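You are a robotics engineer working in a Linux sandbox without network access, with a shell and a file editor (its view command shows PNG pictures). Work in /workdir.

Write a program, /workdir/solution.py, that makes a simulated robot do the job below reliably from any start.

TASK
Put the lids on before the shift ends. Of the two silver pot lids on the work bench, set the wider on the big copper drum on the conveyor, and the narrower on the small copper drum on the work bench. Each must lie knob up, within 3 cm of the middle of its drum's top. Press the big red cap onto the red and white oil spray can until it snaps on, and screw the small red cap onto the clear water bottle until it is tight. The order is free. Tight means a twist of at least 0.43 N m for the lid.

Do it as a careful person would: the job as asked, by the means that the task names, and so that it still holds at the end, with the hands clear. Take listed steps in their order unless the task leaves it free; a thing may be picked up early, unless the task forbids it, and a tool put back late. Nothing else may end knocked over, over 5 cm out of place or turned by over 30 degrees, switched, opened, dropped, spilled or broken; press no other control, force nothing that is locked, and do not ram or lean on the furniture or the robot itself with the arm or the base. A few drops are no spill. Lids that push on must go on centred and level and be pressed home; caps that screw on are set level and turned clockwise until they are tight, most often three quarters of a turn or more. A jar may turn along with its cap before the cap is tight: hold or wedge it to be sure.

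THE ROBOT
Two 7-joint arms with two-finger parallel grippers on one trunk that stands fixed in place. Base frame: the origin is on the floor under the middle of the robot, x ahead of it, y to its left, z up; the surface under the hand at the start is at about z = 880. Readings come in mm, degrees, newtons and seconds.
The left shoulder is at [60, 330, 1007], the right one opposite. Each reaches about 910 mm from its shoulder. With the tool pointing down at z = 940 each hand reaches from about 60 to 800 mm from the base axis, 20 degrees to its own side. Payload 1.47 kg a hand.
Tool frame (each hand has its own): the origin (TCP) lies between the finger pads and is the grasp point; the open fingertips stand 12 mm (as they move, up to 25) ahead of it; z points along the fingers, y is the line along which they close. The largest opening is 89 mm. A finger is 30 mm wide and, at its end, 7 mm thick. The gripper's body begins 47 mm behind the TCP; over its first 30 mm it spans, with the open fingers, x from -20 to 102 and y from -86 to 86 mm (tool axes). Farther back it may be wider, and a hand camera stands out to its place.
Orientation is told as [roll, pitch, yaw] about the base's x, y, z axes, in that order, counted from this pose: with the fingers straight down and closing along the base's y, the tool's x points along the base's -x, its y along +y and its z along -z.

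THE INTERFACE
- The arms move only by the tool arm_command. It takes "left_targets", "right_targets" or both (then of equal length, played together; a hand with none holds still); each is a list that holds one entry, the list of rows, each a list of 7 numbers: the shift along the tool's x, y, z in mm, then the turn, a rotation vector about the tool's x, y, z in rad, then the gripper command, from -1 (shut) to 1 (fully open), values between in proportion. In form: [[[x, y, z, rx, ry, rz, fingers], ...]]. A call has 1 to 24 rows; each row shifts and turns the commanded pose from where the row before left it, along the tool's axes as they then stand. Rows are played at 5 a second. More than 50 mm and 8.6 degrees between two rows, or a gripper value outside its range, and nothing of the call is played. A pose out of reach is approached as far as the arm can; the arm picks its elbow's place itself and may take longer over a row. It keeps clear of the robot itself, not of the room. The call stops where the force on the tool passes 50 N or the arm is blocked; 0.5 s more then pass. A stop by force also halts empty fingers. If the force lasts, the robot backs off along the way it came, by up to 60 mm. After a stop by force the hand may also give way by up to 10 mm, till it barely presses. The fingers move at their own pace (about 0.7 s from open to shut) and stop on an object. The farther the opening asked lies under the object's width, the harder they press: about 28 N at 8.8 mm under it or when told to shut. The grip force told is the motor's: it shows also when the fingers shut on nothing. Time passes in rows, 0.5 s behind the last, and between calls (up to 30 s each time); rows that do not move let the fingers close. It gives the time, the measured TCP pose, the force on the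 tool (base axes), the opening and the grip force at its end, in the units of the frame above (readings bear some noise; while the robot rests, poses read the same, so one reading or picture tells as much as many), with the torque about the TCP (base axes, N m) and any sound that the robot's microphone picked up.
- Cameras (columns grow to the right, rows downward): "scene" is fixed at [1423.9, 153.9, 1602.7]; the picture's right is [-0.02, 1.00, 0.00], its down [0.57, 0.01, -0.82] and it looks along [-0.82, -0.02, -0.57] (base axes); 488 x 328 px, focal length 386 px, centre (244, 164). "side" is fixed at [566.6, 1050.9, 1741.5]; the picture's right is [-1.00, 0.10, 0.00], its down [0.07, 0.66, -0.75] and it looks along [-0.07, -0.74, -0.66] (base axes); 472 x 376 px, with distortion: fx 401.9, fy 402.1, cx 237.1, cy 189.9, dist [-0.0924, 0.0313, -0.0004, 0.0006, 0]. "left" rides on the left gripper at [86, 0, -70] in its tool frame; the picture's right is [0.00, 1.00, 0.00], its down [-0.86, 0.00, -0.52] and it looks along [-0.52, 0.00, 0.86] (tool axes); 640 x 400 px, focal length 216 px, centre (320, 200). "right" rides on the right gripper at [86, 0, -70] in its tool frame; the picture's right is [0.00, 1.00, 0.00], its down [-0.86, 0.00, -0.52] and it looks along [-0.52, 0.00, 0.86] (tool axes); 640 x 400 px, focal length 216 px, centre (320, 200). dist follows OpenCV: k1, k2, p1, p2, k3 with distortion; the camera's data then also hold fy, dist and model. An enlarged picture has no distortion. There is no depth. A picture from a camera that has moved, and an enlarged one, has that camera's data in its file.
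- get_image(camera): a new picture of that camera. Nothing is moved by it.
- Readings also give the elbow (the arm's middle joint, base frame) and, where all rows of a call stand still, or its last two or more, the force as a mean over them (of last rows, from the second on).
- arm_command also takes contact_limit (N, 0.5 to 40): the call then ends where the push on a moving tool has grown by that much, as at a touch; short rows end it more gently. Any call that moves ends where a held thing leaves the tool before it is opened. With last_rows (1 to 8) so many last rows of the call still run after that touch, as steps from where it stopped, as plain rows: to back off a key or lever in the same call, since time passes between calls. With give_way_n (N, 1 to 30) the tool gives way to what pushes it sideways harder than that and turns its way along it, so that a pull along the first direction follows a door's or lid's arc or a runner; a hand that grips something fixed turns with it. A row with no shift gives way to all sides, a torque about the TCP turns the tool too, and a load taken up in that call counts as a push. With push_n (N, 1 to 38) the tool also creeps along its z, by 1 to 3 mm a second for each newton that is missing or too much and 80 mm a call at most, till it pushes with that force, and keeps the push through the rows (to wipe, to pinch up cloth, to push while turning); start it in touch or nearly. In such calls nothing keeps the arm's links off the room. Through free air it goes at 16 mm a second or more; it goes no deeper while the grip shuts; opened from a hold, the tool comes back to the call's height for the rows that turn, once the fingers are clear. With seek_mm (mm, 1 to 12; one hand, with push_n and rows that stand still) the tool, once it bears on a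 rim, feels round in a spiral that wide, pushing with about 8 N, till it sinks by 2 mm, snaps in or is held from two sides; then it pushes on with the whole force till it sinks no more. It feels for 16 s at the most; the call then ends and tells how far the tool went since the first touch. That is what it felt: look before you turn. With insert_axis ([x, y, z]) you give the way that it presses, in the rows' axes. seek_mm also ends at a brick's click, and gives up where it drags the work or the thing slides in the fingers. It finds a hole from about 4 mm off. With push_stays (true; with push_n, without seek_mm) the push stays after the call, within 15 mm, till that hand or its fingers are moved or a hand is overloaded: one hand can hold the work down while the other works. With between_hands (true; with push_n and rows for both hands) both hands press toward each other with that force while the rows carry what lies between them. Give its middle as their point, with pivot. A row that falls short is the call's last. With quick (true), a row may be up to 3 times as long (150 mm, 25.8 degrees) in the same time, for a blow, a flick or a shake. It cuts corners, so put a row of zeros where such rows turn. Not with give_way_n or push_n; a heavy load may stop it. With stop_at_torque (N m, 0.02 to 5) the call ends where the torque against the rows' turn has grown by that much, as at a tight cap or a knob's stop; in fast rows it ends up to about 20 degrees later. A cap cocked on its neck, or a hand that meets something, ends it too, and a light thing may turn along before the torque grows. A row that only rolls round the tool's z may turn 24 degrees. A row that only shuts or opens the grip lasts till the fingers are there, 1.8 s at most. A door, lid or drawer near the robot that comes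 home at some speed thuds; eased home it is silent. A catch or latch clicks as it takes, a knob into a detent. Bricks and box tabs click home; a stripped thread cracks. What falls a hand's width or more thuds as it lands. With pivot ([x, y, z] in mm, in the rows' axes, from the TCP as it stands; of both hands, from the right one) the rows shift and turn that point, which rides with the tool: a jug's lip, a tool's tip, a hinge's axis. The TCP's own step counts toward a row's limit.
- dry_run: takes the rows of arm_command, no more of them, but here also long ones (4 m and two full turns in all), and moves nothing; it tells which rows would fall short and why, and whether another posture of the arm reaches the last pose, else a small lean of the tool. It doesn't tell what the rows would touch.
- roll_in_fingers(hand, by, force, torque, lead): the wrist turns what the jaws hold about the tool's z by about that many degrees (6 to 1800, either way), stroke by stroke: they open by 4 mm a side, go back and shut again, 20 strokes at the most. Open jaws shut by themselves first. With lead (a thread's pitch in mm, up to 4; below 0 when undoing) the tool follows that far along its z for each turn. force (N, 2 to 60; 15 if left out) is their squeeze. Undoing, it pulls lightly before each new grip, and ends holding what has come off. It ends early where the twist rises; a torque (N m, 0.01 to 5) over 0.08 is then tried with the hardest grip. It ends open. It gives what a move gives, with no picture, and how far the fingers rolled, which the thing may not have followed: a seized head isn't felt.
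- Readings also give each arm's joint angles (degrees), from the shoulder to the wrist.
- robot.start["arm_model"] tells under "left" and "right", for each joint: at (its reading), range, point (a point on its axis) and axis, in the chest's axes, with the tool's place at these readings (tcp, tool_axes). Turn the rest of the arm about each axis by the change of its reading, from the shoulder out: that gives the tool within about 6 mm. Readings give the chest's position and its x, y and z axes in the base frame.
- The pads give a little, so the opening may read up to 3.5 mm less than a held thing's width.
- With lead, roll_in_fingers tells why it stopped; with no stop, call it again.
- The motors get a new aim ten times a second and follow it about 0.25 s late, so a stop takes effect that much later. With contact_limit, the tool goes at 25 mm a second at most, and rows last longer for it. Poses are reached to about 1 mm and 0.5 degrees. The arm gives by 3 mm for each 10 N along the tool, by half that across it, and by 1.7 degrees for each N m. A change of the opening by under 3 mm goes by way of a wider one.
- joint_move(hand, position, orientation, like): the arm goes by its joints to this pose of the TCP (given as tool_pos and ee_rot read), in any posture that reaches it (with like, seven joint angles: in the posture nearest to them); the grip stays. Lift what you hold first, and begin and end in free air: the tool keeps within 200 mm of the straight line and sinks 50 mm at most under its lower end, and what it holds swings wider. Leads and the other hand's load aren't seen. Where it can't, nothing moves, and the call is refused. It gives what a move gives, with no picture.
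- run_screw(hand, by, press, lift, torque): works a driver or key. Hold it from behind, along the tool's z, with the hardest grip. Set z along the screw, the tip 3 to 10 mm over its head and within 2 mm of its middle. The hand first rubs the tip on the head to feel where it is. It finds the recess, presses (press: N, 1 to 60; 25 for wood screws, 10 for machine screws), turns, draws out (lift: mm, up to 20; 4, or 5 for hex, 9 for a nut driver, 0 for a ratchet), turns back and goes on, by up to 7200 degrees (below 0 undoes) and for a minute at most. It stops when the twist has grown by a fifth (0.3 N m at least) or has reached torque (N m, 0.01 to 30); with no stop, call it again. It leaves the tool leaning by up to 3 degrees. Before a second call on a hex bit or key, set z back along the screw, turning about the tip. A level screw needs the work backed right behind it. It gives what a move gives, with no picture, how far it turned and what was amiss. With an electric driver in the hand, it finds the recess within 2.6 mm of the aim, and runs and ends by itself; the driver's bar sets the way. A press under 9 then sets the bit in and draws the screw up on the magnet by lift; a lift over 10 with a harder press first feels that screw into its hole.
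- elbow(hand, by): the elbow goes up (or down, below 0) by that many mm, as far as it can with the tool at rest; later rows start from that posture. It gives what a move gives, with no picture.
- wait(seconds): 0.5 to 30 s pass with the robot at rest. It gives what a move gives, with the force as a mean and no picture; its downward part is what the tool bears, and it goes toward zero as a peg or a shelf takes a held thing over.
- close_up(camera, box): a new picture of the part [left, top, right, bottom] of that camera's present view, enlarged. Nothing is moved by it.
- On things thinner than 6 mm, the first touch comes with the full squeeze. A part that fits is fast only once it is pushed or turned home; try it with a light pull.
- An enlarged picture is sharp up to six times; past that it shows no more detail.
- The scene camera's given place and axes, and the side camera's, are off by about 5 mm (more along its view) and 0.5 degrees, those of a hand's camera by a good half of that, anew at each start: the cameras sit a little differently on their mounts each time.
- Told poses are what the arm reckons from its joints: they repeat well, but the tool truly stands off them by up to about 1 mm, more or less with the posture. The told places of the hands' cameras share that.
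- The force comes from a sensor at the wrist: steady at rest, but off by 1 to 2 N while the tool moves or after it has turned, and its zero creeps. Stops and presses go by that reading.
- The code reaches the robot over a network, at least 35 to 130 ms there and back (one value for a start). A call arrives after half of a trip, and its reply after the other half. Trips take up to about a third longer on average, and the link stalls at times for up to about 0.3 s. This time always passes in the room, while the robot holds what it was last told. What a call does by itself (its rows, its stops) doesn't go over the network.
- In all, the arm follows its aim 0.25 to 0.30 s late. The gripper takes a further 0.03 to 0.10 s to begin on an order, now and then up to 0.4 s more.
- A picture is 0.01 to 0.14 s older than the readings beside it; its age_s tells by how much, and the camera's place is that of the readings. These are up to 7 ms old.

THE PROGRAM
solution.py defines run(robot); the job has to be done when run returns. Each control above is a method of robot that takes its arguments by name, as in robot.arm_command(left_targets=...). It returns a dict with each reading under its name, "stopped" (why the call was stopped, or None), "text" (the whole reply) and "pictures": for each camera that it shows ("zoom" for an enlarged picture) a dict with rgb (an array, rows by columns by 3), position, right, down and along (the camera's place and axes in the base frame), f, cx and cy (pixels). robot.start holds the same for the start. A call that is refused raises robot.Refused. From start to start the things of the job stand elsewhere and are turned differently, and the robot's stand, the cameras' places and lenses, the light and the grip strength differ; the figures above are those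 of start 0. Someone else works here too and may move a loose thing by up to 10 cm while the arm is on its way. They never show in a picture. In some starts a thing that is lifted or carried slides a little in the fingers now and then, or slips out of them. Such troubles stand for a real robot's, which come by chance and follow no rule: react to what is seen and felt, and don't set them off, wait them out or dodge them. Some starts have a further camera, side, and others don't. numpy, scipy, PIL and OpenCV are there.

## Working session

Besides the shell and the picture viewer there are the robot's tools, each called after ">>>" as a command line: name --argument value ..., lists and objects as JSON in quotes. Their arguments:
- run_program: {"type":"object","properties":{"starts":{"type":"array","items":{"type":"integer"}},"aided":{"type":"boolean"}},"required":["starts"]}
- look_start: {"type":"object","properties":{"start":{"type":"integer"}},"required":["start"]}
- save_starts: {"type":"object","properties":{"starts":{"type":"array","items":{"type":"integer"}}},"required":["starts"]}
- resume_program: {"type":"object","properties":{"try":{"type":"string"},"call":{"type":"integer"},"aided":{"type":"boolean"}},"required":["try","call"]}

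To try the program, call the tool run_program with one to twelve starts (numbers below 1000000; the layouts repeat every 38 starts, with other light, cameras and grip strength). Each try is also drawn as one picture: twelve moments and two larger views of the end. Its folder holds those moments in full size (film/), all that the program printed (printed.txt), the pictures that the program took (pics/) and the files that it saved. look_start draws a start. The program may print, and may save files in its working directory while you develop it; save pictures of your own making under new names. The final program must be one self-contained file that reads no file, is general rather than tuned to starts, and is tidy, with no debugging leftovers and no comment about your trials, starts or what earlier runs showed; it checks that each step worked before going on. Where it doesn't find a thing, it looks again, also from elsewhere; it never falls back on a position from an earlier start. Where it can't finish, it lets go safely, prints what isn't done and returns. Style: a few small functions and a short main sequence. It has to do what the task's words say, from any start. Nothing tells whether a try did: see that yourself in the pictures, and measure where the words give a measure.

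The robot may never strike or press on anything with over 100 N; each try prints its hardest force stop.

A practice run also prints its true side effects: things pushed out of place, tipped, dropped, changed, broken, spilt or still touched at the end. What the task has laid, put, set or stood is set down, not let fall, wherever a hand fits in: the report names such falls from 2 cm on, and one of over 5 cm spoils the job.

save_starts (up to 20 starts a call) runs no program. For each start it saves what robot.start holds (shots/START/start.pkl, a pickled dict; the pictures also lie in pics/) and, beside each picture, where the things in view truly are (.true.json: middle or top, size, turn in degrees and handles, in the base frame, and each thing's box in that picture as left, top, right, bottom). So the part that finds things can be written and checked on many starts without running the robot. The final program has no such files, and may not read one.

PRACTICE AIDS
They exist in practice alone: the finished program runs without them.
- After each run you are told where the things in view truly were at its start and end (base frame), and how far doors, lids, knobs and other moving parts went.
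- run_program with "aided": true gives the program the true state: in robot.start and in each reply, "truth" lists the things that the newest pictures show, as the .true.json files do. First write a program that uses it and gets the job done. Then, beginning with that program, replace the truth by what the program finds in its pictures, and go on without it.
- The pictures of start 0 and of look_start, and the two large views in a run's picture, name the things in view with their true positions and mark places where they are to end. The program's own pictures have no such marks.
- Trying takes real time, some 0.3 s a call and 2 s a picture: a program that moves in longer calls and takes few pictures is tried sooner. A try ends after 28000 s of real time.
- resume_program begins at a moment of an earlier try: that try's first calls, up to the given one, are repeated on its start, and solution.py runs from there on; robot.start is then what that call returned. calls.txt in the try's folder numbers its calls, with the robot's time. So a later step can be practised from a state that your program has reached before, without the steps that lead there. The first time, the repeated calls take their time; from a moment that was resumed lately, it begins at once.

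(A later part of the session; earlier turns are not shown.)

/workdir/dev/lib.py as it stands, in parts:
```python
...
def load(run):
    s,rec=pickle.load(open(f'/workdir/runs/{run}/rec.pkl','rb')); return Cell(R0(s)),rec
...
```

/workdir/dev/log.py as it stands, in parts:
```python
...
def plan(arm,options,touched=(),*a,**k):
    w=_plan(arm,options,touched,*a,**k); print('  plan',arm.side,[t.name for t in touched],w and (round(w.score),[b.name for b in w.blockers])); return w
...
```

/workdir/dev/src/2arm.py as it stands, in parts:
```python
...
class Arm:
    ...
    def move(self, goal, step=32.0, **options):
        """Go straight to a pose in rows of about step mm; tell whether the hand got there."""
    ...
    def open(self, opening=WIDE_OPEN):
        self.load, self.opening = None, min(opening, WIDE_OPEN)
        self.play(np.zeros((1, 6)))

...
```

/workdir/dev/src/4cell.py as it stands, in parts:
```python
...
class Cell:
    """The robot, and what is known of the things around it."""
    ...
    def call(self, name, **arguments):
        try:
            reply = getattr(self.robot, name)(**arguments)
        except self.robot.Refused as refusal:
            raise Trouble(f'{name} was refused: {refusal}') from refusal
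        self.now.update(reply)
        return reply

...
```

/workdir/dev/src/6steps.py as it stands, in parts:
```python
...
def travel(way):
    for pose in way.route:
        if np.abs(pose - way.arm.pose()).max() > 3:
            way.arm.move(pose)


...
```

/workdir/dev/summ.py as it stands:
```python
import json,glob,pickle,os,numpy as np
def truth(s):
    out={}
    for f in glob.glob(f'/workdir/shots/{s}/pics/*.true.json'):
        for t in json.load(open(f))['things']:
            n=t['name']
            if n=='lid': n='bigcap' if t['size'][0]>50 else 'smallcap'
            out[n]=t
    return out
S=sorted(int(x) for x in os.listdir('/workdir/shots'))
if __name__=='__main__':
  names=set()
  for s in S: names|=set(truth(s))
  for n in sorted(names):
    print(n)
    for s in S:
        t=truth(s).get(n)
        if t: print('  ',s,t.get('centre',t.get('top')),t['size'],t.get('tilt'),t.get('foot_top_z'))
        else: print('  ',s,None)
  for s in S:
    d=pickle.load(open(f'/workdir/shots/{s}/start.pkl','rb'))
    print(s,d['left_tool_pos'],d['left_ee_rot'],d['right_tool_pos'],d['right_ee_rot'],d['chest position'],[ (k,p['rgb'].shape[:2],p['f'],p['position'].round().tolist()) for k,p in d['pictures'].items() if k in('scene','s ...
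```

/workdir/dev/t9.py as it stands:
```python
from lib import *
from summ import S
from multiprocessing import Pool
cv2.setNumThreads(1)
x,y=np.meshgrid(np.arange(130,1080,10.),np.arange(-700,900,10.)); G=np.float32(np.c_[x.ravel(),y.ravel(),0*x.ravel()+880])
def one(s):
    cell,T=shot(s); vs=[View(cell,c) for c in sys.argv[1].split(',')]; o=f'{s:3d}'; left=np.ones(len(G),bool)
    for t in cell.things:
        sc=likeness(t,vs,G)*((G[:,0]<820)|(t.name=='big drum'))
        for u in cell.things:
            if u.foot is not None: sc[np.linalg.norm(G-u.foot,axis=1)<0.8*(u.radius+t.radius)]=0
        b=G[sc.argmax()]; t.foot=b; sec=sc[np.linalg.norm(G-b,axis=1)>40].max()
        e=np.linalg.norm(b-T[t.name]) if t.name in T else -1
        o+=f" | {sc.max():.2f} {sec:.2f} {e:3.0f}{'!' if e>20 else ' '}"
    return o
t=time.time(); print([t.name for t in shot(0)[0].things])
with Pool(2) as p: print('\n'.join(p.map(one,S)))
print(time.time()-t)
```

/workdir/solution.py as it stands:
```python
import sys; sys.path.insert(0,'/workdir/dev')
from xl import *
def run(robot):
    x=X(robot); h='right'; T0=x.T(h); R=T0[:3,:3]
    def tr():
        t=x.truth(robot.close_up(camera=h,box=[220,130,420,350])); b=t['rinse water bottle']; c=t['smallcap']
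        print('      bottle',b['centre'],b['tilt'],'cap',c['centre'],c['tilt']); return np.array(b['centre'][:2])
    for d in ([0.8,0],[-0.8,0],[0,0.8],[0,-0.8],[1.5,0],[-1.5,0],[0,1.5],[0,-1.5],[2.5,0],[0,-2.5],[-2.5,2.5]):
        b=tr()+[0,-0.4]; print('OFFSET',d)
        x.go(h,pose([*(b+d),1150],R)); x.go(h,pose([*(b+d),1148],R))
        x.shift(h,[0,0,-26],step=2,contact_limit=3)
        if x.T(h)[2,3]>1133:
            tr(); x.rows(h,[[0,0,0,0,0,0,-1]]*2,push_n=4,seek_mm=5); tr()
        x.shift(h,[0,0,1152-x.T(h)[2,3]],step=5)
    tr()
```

```bash
cd /workdir/dev; OMP_NUM_THREADS=1 python3 t9.py scene,left,right; OMP_NUM_THREADS=1 python3 t12.py 012_start7,012_start0,012_start12 True
```

```text
['big drum', 'small drum', 'wide lid', 'narrow lid', 'bottle', 'spray can', 'big cap', 'small cap']
012_start7 19 right measure big cap [ 0.09  2.9  -0.02] 0.28 3D [-5.    2.74  7.83] 0.7 0.1
012_start7 20 right held big cap [-6.28  2.31  5.78] 0.52 3D [-6.36  2.28  5.82] 0.53 0.24
012_start7 26 right measure spray can [-3.28  2.39 -0.01] 0.48 3D [-5.29  2.64 10.4 ] 0.55 0.25
012_start7 27 right held big cap [-5.92  2.1   4.93] 0.5 3D [-5.92  2.1   4.93] 0.51 0.25
012_start7 29 right measure big cap [-1.59  3.74  0.01] 0.27 3D [-4.92  1.99  7.61] 0.73 0.1
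012_start7 39 right measure small cap [-2.61  1.6   0.  ] 0.32 3D [-4.48  0.58  7.41] 0.62 0.1
012_start7 40 right held small cap [-7.12  0.99  6.88] 0.57 3D [-7.04  0.99  6.8 ] 0.59 0.23
012_start7 46 right measure bottle [-3.11  0.91  0.01] 0.69 3D [-3.07  0.91 -0.69] 0.69 0.14
012_start7 47 right held small cap [-5.98  1.18  4.16] 0.59 3D [-6.02  1.18  4.16] 0.6 0.24
012_start7 49 right measure small cap [-3.24  0.29 -0.01] 0.48 3D [-4.35  1.27  6.08] 0.65 0.1
012_start7 59 right measure big cap [-1.95  5.55 -0.05] 0.24 3D [-3.69  2.65  6.27] 0.7 0.1
012_start7 65 right measure small cap [-0.68  1.86 -6.25] 0.51 3D [-5.2   3.09  4.33] 0.63 0.09
012_start7 71 left measure small cap [ 1.73  2.38 -0.01] 0.43 3D [0.81 1.61 5.84] 0.66 0.09
012_start7 73 left measure small cap [1.89 1.87 0.  ] 0.42 3D [0.64 1.08 6.34] 0.66 0.1
012_start7 83 right measure small cap [-2.7   0.24  0.01] 0.45 3D [-4.22  1.46  6.56] 0.67 0.09
012_start7 89 right measure wide lid [0.53 0.86 1.3 ] 0.58 3D [1.07 0.85 0.88] 0.58 0.17
012_start7 99 right measure wide lid [0.8  2.05 2.  ] 0.73 3D [0.48 2.09 2.31] 0.73 0.17
012_start7 109 right measure big cap [-2.28  4.49 -0.02] 0.23 3D [-3.06  2.3   6.48] 0.7 0.1
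012_start7 119 left measure small cap [2.24 1.64 0.02] 0.43 3D [0.85 0.72 5.77] 0.65 0.1
012_start7 129 left measure narrow lid [1.16 1.32 0.01] 0.69 3D [ 1.48  1.27 -1.97] 0.71 0.16
012_start7 139 left measure narrow lid [ 1.71  0.62 -0.01] 0.71 3D [ 1.71  0.62 -0.3 ] 0.71 0.16
012_start0 19 left measure spray can [ 1.26 -0.06 -0.  ] 0.47 3D [0.89 0.18 2.55] 0.52 0.25
012_start0 25 left measure big cap [ 1.48  0.43 -0.01] 0.45 3D [1.19 0.41 2.13] 0.68 0.1
012_start0 26 left held big cap [-0.2   0.12 -1.68] 0.39 3D [-0.24  0.13 -1.64] 0.39 0.23
012_start0 32 left measure spray can [1.09 0.07 0.  ] 0.47 3D [1.03 0.3  3.79] 0.52 0.26
012_start0 33 left held big cap [ 0.91  0.33 -1.23] 0.44 3D [ 0.99  0.32 -1.28] 0.44 0.24
012_start0 35 left measure big cap [1.8  0.62 0.01] 0.49 3D [1.57 0.62 1.74] 0.71 0.1
012_start0 61 right measure bottle [0.1  2.4  0.89] 0.56 3D [-2.17  2.3   3.7 ] 0.58 0.15multiprocessing.pool.RemoteTraceback: 
"""
Traceback (most recent call last):
  File "/workdir/dev/t9.py", line 9, in one
    sc=likeness(t,vs,G)*((G[:,0]<820)|(t.name=='big drum'))
       ~~~~~~~~^^^^^^^^
  File "/workdir/dev/src/5a_view.py", line 87, in likeness
    inner, here = view.read(mark.colour, outline(view.eye, feet, mark.inner, mark.arc, 16))
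                                         ~~~~~~~^^^^^^^^^^^^^^^^^^^^^^^^^^^^^^^^^^^^^^^^^^
  File "/workdir/dev/src/5a_view.py", line 70, in outline
    radii, heights = np.float32(profile).T
    ^^^^^^^^^^^^^^
ValueError: too many values to unpack (expected 2)
"""

The above exception was the direct cause of the following exception:

Traceback (most recent call last):
  File "/workdir/dev/t9.py", line 17, in <module>
    with Pool(2) as p: print('\n'.join(p.map(one,S)))
                                       ~~~~~^^^^^^^
ValueError: too many values to unpack (expected 2)
```

```bash
cd /workdir/dev; grep -n "snap\|heard" ../runs/012*/printed.txt | cut -c1-60,200-420 | head; sed -n 150,260p ../runs/012_start7/printed.txt | cut -c1-170 | head -40; python3 - <<'E'
import pickle
from summ import S
for s in S:
    d=pickle.load(open(f'/workdir/shots/{s}/start.pkl','rb'))
    print(s,d['left_tool_pos'],d['left_ee_rot'],d['left_joint angles'][6],d['right_tool_pos'],d['right_ee_rot'],d['right_joint angles'][6],list(d['pictures']))
E
```

```text
../runs/012_start0/printed.txt:53:  [91.8] arm l [ 418.1  28): the force on the tool changed by as much ['heard: snap']
../runs/012_start7/printed.txt:28:  [63.8] arm r [ 212.1  -3ht hand): the force on the tool changed by as muc ['heard: snap']
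  [299.4] arm r [ 482.    -8.7 1014.9  -24.4   22. ] F[ 0.   0.5 -3.4] Mz-0.05 gap 37.1 q[-50 -22 102 122 -59  55 117]   
  plan right ['big drum'] (70, [])
  [300.9] arm r [ 479.8  -10.6 1020.5  -24.5   21.9] F[ 0.2 -0.1 -3.3] Mz0.01 gap 37.1 q[-48 -21 101 122 -60  56 117]   
  [303.1] arm r [ 617.8  -83.7 1148.4  -13.9   22.4] F[ 0.   0.  -3.5] Mz0.0 gap 37.1 q[-40  -5  73 112 -75  42  97]   
  [306.5] arm r [ 910.6 -142.6 1120.5   12.3   22. ] F[-0.2  0.4 -3.6] Mz-0.07 gap 36.7 q[-12  66  64  44 -88  27  35]   
  [309.5] arm r [ 921.  -143.2 1092.9   12.3   21.9] F[-0.3  0.  -3.6] Mz0.0 gap 36.7 q[-10  70  63  41 -88  25  34] {'contact_limit': 4}  
  [311.9] arm r [ 920.5 -142.1 1081.    12.3   22.1] F[-0.2  0.3 -2. ] Mz-0.06 gap 36.7 q[-10  70  62  42 -89  24  36] {'contact_limit': 3} stopped in row 9 (right hand):
  [313.2] arm r [ 920.8 -142.3 1081.9   12.3   22.3] F[ 0.2 -0.  -0.5] Mz-0.01 gap 88.7 q[-10  70  62  42 -88  24  35]   
  [314.3] arm r [ 911.3 -143.3 1119.    12.3   21.9] F[ 0.3  0.3 -0.1] Mz-0.04 gap 88.7 q[-11  66  63  44 -86  26  35]   
  [315.9] arm r [ 862.1 -155.6 1187.6   12.1   21.9] F[-0.3 -0.3 -0.2] Mz0.03 gap 88.7 q[-23  53  67  61 -84  29  41]   
  plan right [] (79, [])
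  [319.8] arm r [ 615.7 -285.9 1241.   -31.7   56.2] F[-0.2 -0.5 -0.3] Mz0.03 gap 88.7 q[-69  13  95  82 -41  80  56]   
  [323.6] arm r [ 380.6 -430.4 1280.5  -95.    90.1] F[ 0.2 -0.1 -0.5] Mz-0.01 gap 88.7 q[-109   29  130   73  -26  124  105]   
  [324.8] elb r [ 380.3 -430.3 1280.8  -95.    90.1] F[ 0.3 -0.4 -0.8] Mz-0.01 gap 88.7 q[-132   20  136   74  -15  120   93] {'by': 200}  
== put back what was moved aside
  plan left ['spray can'] None
  plan right ['spray can'] (30, [])
  [330.0] arm r [ 378.1 -352.6 1180.3  -15.5   84.1] F[-0.2 -0.4 -0.4] Mz0.0 gap 88.7 q[-114   46  145  109  -30  105   45]   
  [333.7] arm r [ 469.7 -258.4 1069.3   60.9   89.8] F[ 0.  -0.5 -0.6] Mz0.0 gap 88.7 q[-79  47 118 110 -40  95 -16]   
  [336.5] arm r [ 498.9 -205.8 1069.4   60.7   90.4] F[ 0.3 -0.2 -0.5] Mz-0.01 gap 88.7 q[-66  40 109 102 -38  93 -14]   
  [339.5] arm r [ 498.8 -206.5 1014.    60.8   89.8] F[0.  0.  0.1] Mz0.01 gap 88.7 q[-68  43 106 111 -41  85 -13] {'contact_limit': 5}  
  [341.3] arm r [ 499.1 -206.4 1014.9   60.8   89.8] F[0.  0.1 0.6] Mz0.01 gap 67.3 q[-68  43 106 111 -41  85 -13]   
  [342.5] arm r [ 498.6 -206.2 1068.2   60.8   90. ] F[-0.1 -0.3 -3.9] Mz0.01 gap 66.6 q[-67  40 109 103 -38  92 -15]   
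  plan right [] (68, [])
  [344.6] arm r [ 376.8  -73.2 1082.4   83.7   90.2] F[ 0.5  0.1 -3.2] Mz0.01 gap 66.3 q[-59  38 121 110 -32  92 -16]   
  [346.5] arm r [ 213.4  -41.  1043.6   61.    89.7] F[ 0.1  0.  -3.1] Mz0.01 gap 66.3 q[-67  40 143 131 -24  83  25]   
  [347.8] arm r [ 213.   -41.6 1028.9   60.5   90.2] F[ 0.   0.2 -3.1] Mz0.0 gap 66.3 q[-67  40 142 133 -24  82  26] {'contact_limit': 4}  
  [350.2] arm r [ 213.3  -40.8 1015.4   60.5   90.2] F[ 0.3 -0.2 -2.1] Mz0.0 gap 66.3 q[-67  40 141 135 -25  80  26] {'contact_limit': 3} stopped in row 9 (right hand): t
  [351.3] arm r [ 213.4  -40.8 1015.5   60.5   90.2] F[ 0.3 -0.1 -0.4] Mz0.0 gap 88.4 q[-67  40 140 135 -24  80  26]   
  [352.5] arm r [ 212.6  -41.1 1044.1   61.    89.7] F[0.4 0.2 0.1] Mz0.0 gap 88.4 q[-66  41 142 131 -24  84  26]   
  plan right [] (79, [])
  [354.1] arm r [ 213.   -40.9 1159.8   61.    89.7] F[0.2 0.1 0.2] Mz-0.01 gap 88.4 q[-63  36 146 109 -19 100  23]   
  [356.9] arm r [ 319.9 -251.8 1224.8  -15.2   92.6] F[ 0.   0.3 -0.2] Mz0.01 gap 88.4 q[-95  42 147  98 -21 118  64]   
  [360.1] arm r [ 380.3 -429.5 1280.1  -94.9   89.6] F[0.2 0.4 0.2] Mz0.0 gap 88.4 q[-116   26  132   74  -23  122  101]   
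  [361.5] elb r [ 380.3 -429.2 1280.3  -94.8   89.5] F[0.3 0.2 0. ] Mz0.0 gap 88.4 q[-149   16  146   76  -11  118   88] {'by': 200}  
  plan left ['bottle'] (77, [])
  plan right ['bottle'] (69, [])
  [365.6] arm l [ 335.9  187.7 1286.3   47.5   82.8] F[-0.2  0.1  0.1] Mz0.0 gap 88.4 q[ 18 -18  10  80  -4 116  74]   
  [369.0] arm l [ 172.2 -161.2 1179.7    4.6   89.8] F[ 0.  -0.3 -0.2] Mz0.01 gap 88.4 q[ 43  13  43  68  -9 101  88]   
  [371.8] arm l [ 229.4 -155.8 1179.5    4.3   90.1] F[-0.2  0.3  0.8] Mz0.0 gap 88.4 q[ 40  17  41  64 -11 103  82]   
0 [321.6, 223.3, 1234.1] [0.0, 0.0, 0.0] -143.3 [309.9, -83.3, 1254.5] [0.0, 0.0, -0.1] -136.2 ['scene', 'right', 'left', 'side']
1 [269.2, 173.3, 1319.3] [0.0, 0.0, 0.0] -137.8 [326.6, -330.3, 1230.5] [0.0, -0.1, -0.1] -146.9 ['scene', 'right', 'left', 'side']
2 [308.7, 85.1, 1297.8] [-0.2, -0.1, 0.0] -135.9 [327.0, -330.0, 1229.4] [-0.1, 0.0, 0.0] -118.0 ['scene', 'right', 'left', 'side']
3 [316.6, 52.7, 1256.2] [0.1, 0.0, 0.0] -133.1 [255.5, -194.3, 1312.3] [0.1, 0.0, -0.1] -137.2 ['scene', 'right', 'left', 'side']
4 [387.6, 56.3, 1234.1] [0.0, 0.0, 0.0] -140.2 [345.5, -184.6, 1274.0] [-0.3, 0.0, -0.2] -141.4 ['scene', 'right', 'left', 'side']
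6 [364.1, 144.6, 1233.9] [0.0, 0.0, 0.0] -144.2 [352.9, -170.7, 1233.6] [-0.1, 0.1, -0.1] -138.7 ['scene', 'right', 'left', 'side']
7 [315.9, 55.0, 1272.2] [0.0, 0.0, 0.0] -133.9 [341.2, -192.3, 1278.5] [0.1, 0.0, 0.0] -141.7 ['scene', 'right', 'left', 'side']
8 [310.7, 79.0, 1255.3] [-0.1, 0.0, 0.1] -136.7 [327.1, -330.3, 1255.0] [0.0, 0.0, 0.0] 170.4 ['scene', 'right', 'left', 'side']
9 [372.2, 123.0, 1233.6] [0.0, 0.1, 0.1] -143.6 [304.3, -100.3, 1298.9] [0.0, 0.0, 0.0] -137.7 ['scene', 'right', 'left', 'side']
10 [277.6, 160.5, 1284.5] [0.0, -0.1, 0.0] -137.4 [313.5, -66.0, 1279.1] [0.0, 0.0, -0.1] -134.3 ['scene', 'right', 'left', 'side']
11 [305.6, 96.2, 1266.8] [0.0, -0.1, 0.0] -137.0 [327.0, -329.9, 1266.4] [0.0, 0.0, 0.1] -157.7 ['scene', 'right', 'left', 'side']
12 [296.3, 121.3, 1283.6] [-0.1, -0.1, -0.1] -138.8 [297.3, -119.6, 1288.5] [0.1, -0.1, -0.1] -137.7 ['scene', 'right', 'left', 'side']
13 [313.5, 62.9, 1233.8] [0.0, 0.0, -0.1] -135.1 [326.2, -217.4, 1268.2] [0.0, 0.1, -0.1] -140.3 ['scene', 'right', 'left', 'side']
14 [376.0, 111.8, 1233.9] [0.0, 0.0, 0.0] -144.0 [289.1, -138.0, 1278.2] [0.0, 0.0, 0.0] -137.7 ['scene', 'right', 'left', 'side']
15 [373.7, 117.9, 1234.3] [0.0, 0.0, 0.0] -143.7 [340.5, -193.7, 1260.4] [0.0, 0.1, 0.0] -137.6 ['scene', 'right', 'left', 'side']
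16 [351.7, 172.4, 1264.7] [0.0, 0.0, 0.0] -144.7 [307.6, -89.3, 1280.8] [0.0, 0.0, 0.0] -136.5 ['scene', 'right', 'left', 'side']
17 [327.2, 329.8, 918.0] [0.0, 0.0, 0.0] 149.9 [326.6, -330.1, 1229.3] [-0.1, 0.0, 0.0] -155.3 ['scene', 'right', 'left', 'side']
18 [376.5, 107.8, 1233.9] [0.1, 0.0, 0.0] -144.1 [387.1, -253.2, 1258.8] [0.0, 0.0, 0.1] -145.9 ['scene', 'right', 'left', 'side']
19 [317.2, 229.9, 1279.5] [0.0, 0.0, 0.0] -144.3 [388.4, -52.0, 1281.8] [0.0, 0.0, -0.1] -137.7 ['scene', 'right', 'left', 'side']
20 [363.2, 145.6, 1234.1] [0.2, 0.0, 0.0] -146.6 [358.4, -157.8, 1234.1] [0.0, 0.0, 0.0] -139.9 ['scene', 'right', 'left', 'side']
21 [458.5, 61.4, 1233.6] [0.2, -0.1, 0.0] -143.0 [320.3, -225.9, 1233.8] [0.0, 0.0, 0.0] -135.3 ['scene', 'right', 'left', 'side']
22 [268.6, 284.4, 1279.0] [0.0, 0.0, -0.1] -145.8 [462.3, -8.4, 1233.7] [0.0, 0.0, 0.0] -139.5 ['scene', 'right', 'left', 'side']
23 [320.2, -7.5, 1233.3] [0.2, 0.0, 0.0] -127.6 [221.7, -230.8, 1336.9] [-0.1, 0.1, 0.0] -138.2 ['scene', 'right', 'left', 'side']
24 [460.7, 43.2, 1234.1] [0.0, 0.0, 0.0] -142.0 [283.5, -270.3, 1233.7] [0.0, 0.0, 0.0] -136.7 ['scene', 'right', 'left', 'side']
25 [353.3, 169.4, 1257.9] [0.0, 0.1, 0.0] -137.8 [365.6, -140.1, 1233.5] [-0.1, 0.1, 0.0] -142.7 ['scene', 'right', 'left', 'side']
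26 [231.8, 221.4, 1333.4] [0.2, -0.1, 0.2] -138.2 [460.7, -44.3, 1233.7] [0.1, 0.0, 0.0] -142.5 ['scene', 'right', 'left', 'side']
28 [335.2, 202.3, 1234.1] [0.0, 0.0, 0.0] -140.3 [302.6, -104.6, 1262.1] [0.1, -0.1, -0.1] -138.0 ['scene', 'right', 'left', 'side']
29 [379.5, 95.4, 1234.3] [0.0, -0.1, -0.1] -143.8 [283.0, -149.6, 1323.2] [0.0, 0.0, 0.0] -138.9 ['scene', 'right', 'left', 'side']
30 [388.9, 51.8, 1291.5] [0.1, 0.1, 0.2] -137.9 [318.6, -227.9, 1233.6] [0.0, 0.0, 0.1] -135.0 ['scene', 'right', 'left', 'side']
31 [314.0, 67.1, 1233.3] [0.1, 0.0, 0.1] -134.9 [286.8, -142.9, 1275.1] [0.0, 0.0, -0.1] -137.3 ['scene', 'right', 'left', 'side']
32 [302.0, 106.9, 1277.4] [0.0, 0.0, -0.1] -138.6 [330.2, -210.8, 1233.7] [0.0, 0.0, 0.0] -136.7 ['scene', 'right', 'left', 'side']
33 [372.7, 120.3, 1234.2] [-0.1, 0.0, 0.0] -145.6 [326.9, -330.0, 1234.0] [0.0, 0.0, 0.0] -145.1 ['scene', 'right', 'left', 'side']
34 [186.2, 260.9, 1328.1] [0.0, -0.1, 0.0] -130.6 [320.2, 6.5, 1234.0] [0.0, 0.0, 0.0] -127.8 ['scene', 'right', 'left', 'side']
35 [307.3, 90.5, 1279.5] [0.0, 0.0, 0.0] -136.6 [350.6, -174.0, 1258.4] [-0.1, -0.1, 0.0] -138.7 ['scene', 'right', 'left', 'side']
36 [308.6, 241.2, 1233.6] [0.0, 0.1, 0.1] -146.8 [377.2, -104.7, 1233.9] [0.0, 0.0, 0.0] -144.6 ['scene', 'right', 'left', 'side']
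37 [248.9, 202.2, 1314.2] [0.0, 0.0, 0.0] -140.3 [319.4, -30.4, 1267.9] [0.0, 0.0, -0.1] -130.9 ['scene', 'right', 'left', 'side']
38 [251.2, 198.6, 1301.7] [0.0, 0.0, -0.1] -136.7 [460.9, -39.6, 1233.5] [0.0, 0.2, 0.0] -141.2 ['scene', 'right', 'left', 'side']
```

```bash
cd /workdir/dev; cat > collect.py <<'E'
def run(robot):
    cell=Cell(robot); cell.tag='start'
    for cam in robot.start['pictures']: cell.call('get_image',camera=cam)
    for arm in cell.arms:
        pose=arm.pose()
        if pose[2]<1200: arm.move(np.r_[pose[:2],1250,pose[3:]])
    for arm in cell.arms:
        for tag,p in(('mid',np.array([470,230*arm.sign,1280,0,90.])),('ready',arm.ready)):
            cell.tag=tag
            travel(plan(arm,[[p]]) or plan(arm,[[p]],margin=-20)); cell.call('wait',seconds=0.5)
            if tag=='mid': cell.call('get_image',camera=arm.side)
        cell.call('elbow',hand=arm.side,by=200)
    for cam in robot.start['pictures']: cell.call('get_image',camera=cam)
E
cat src/[0-4]*.py src/6*.py collect.py log.py > ../solution.py; python3 -m py_compile ../solution.py
```

```text
(no output)
```

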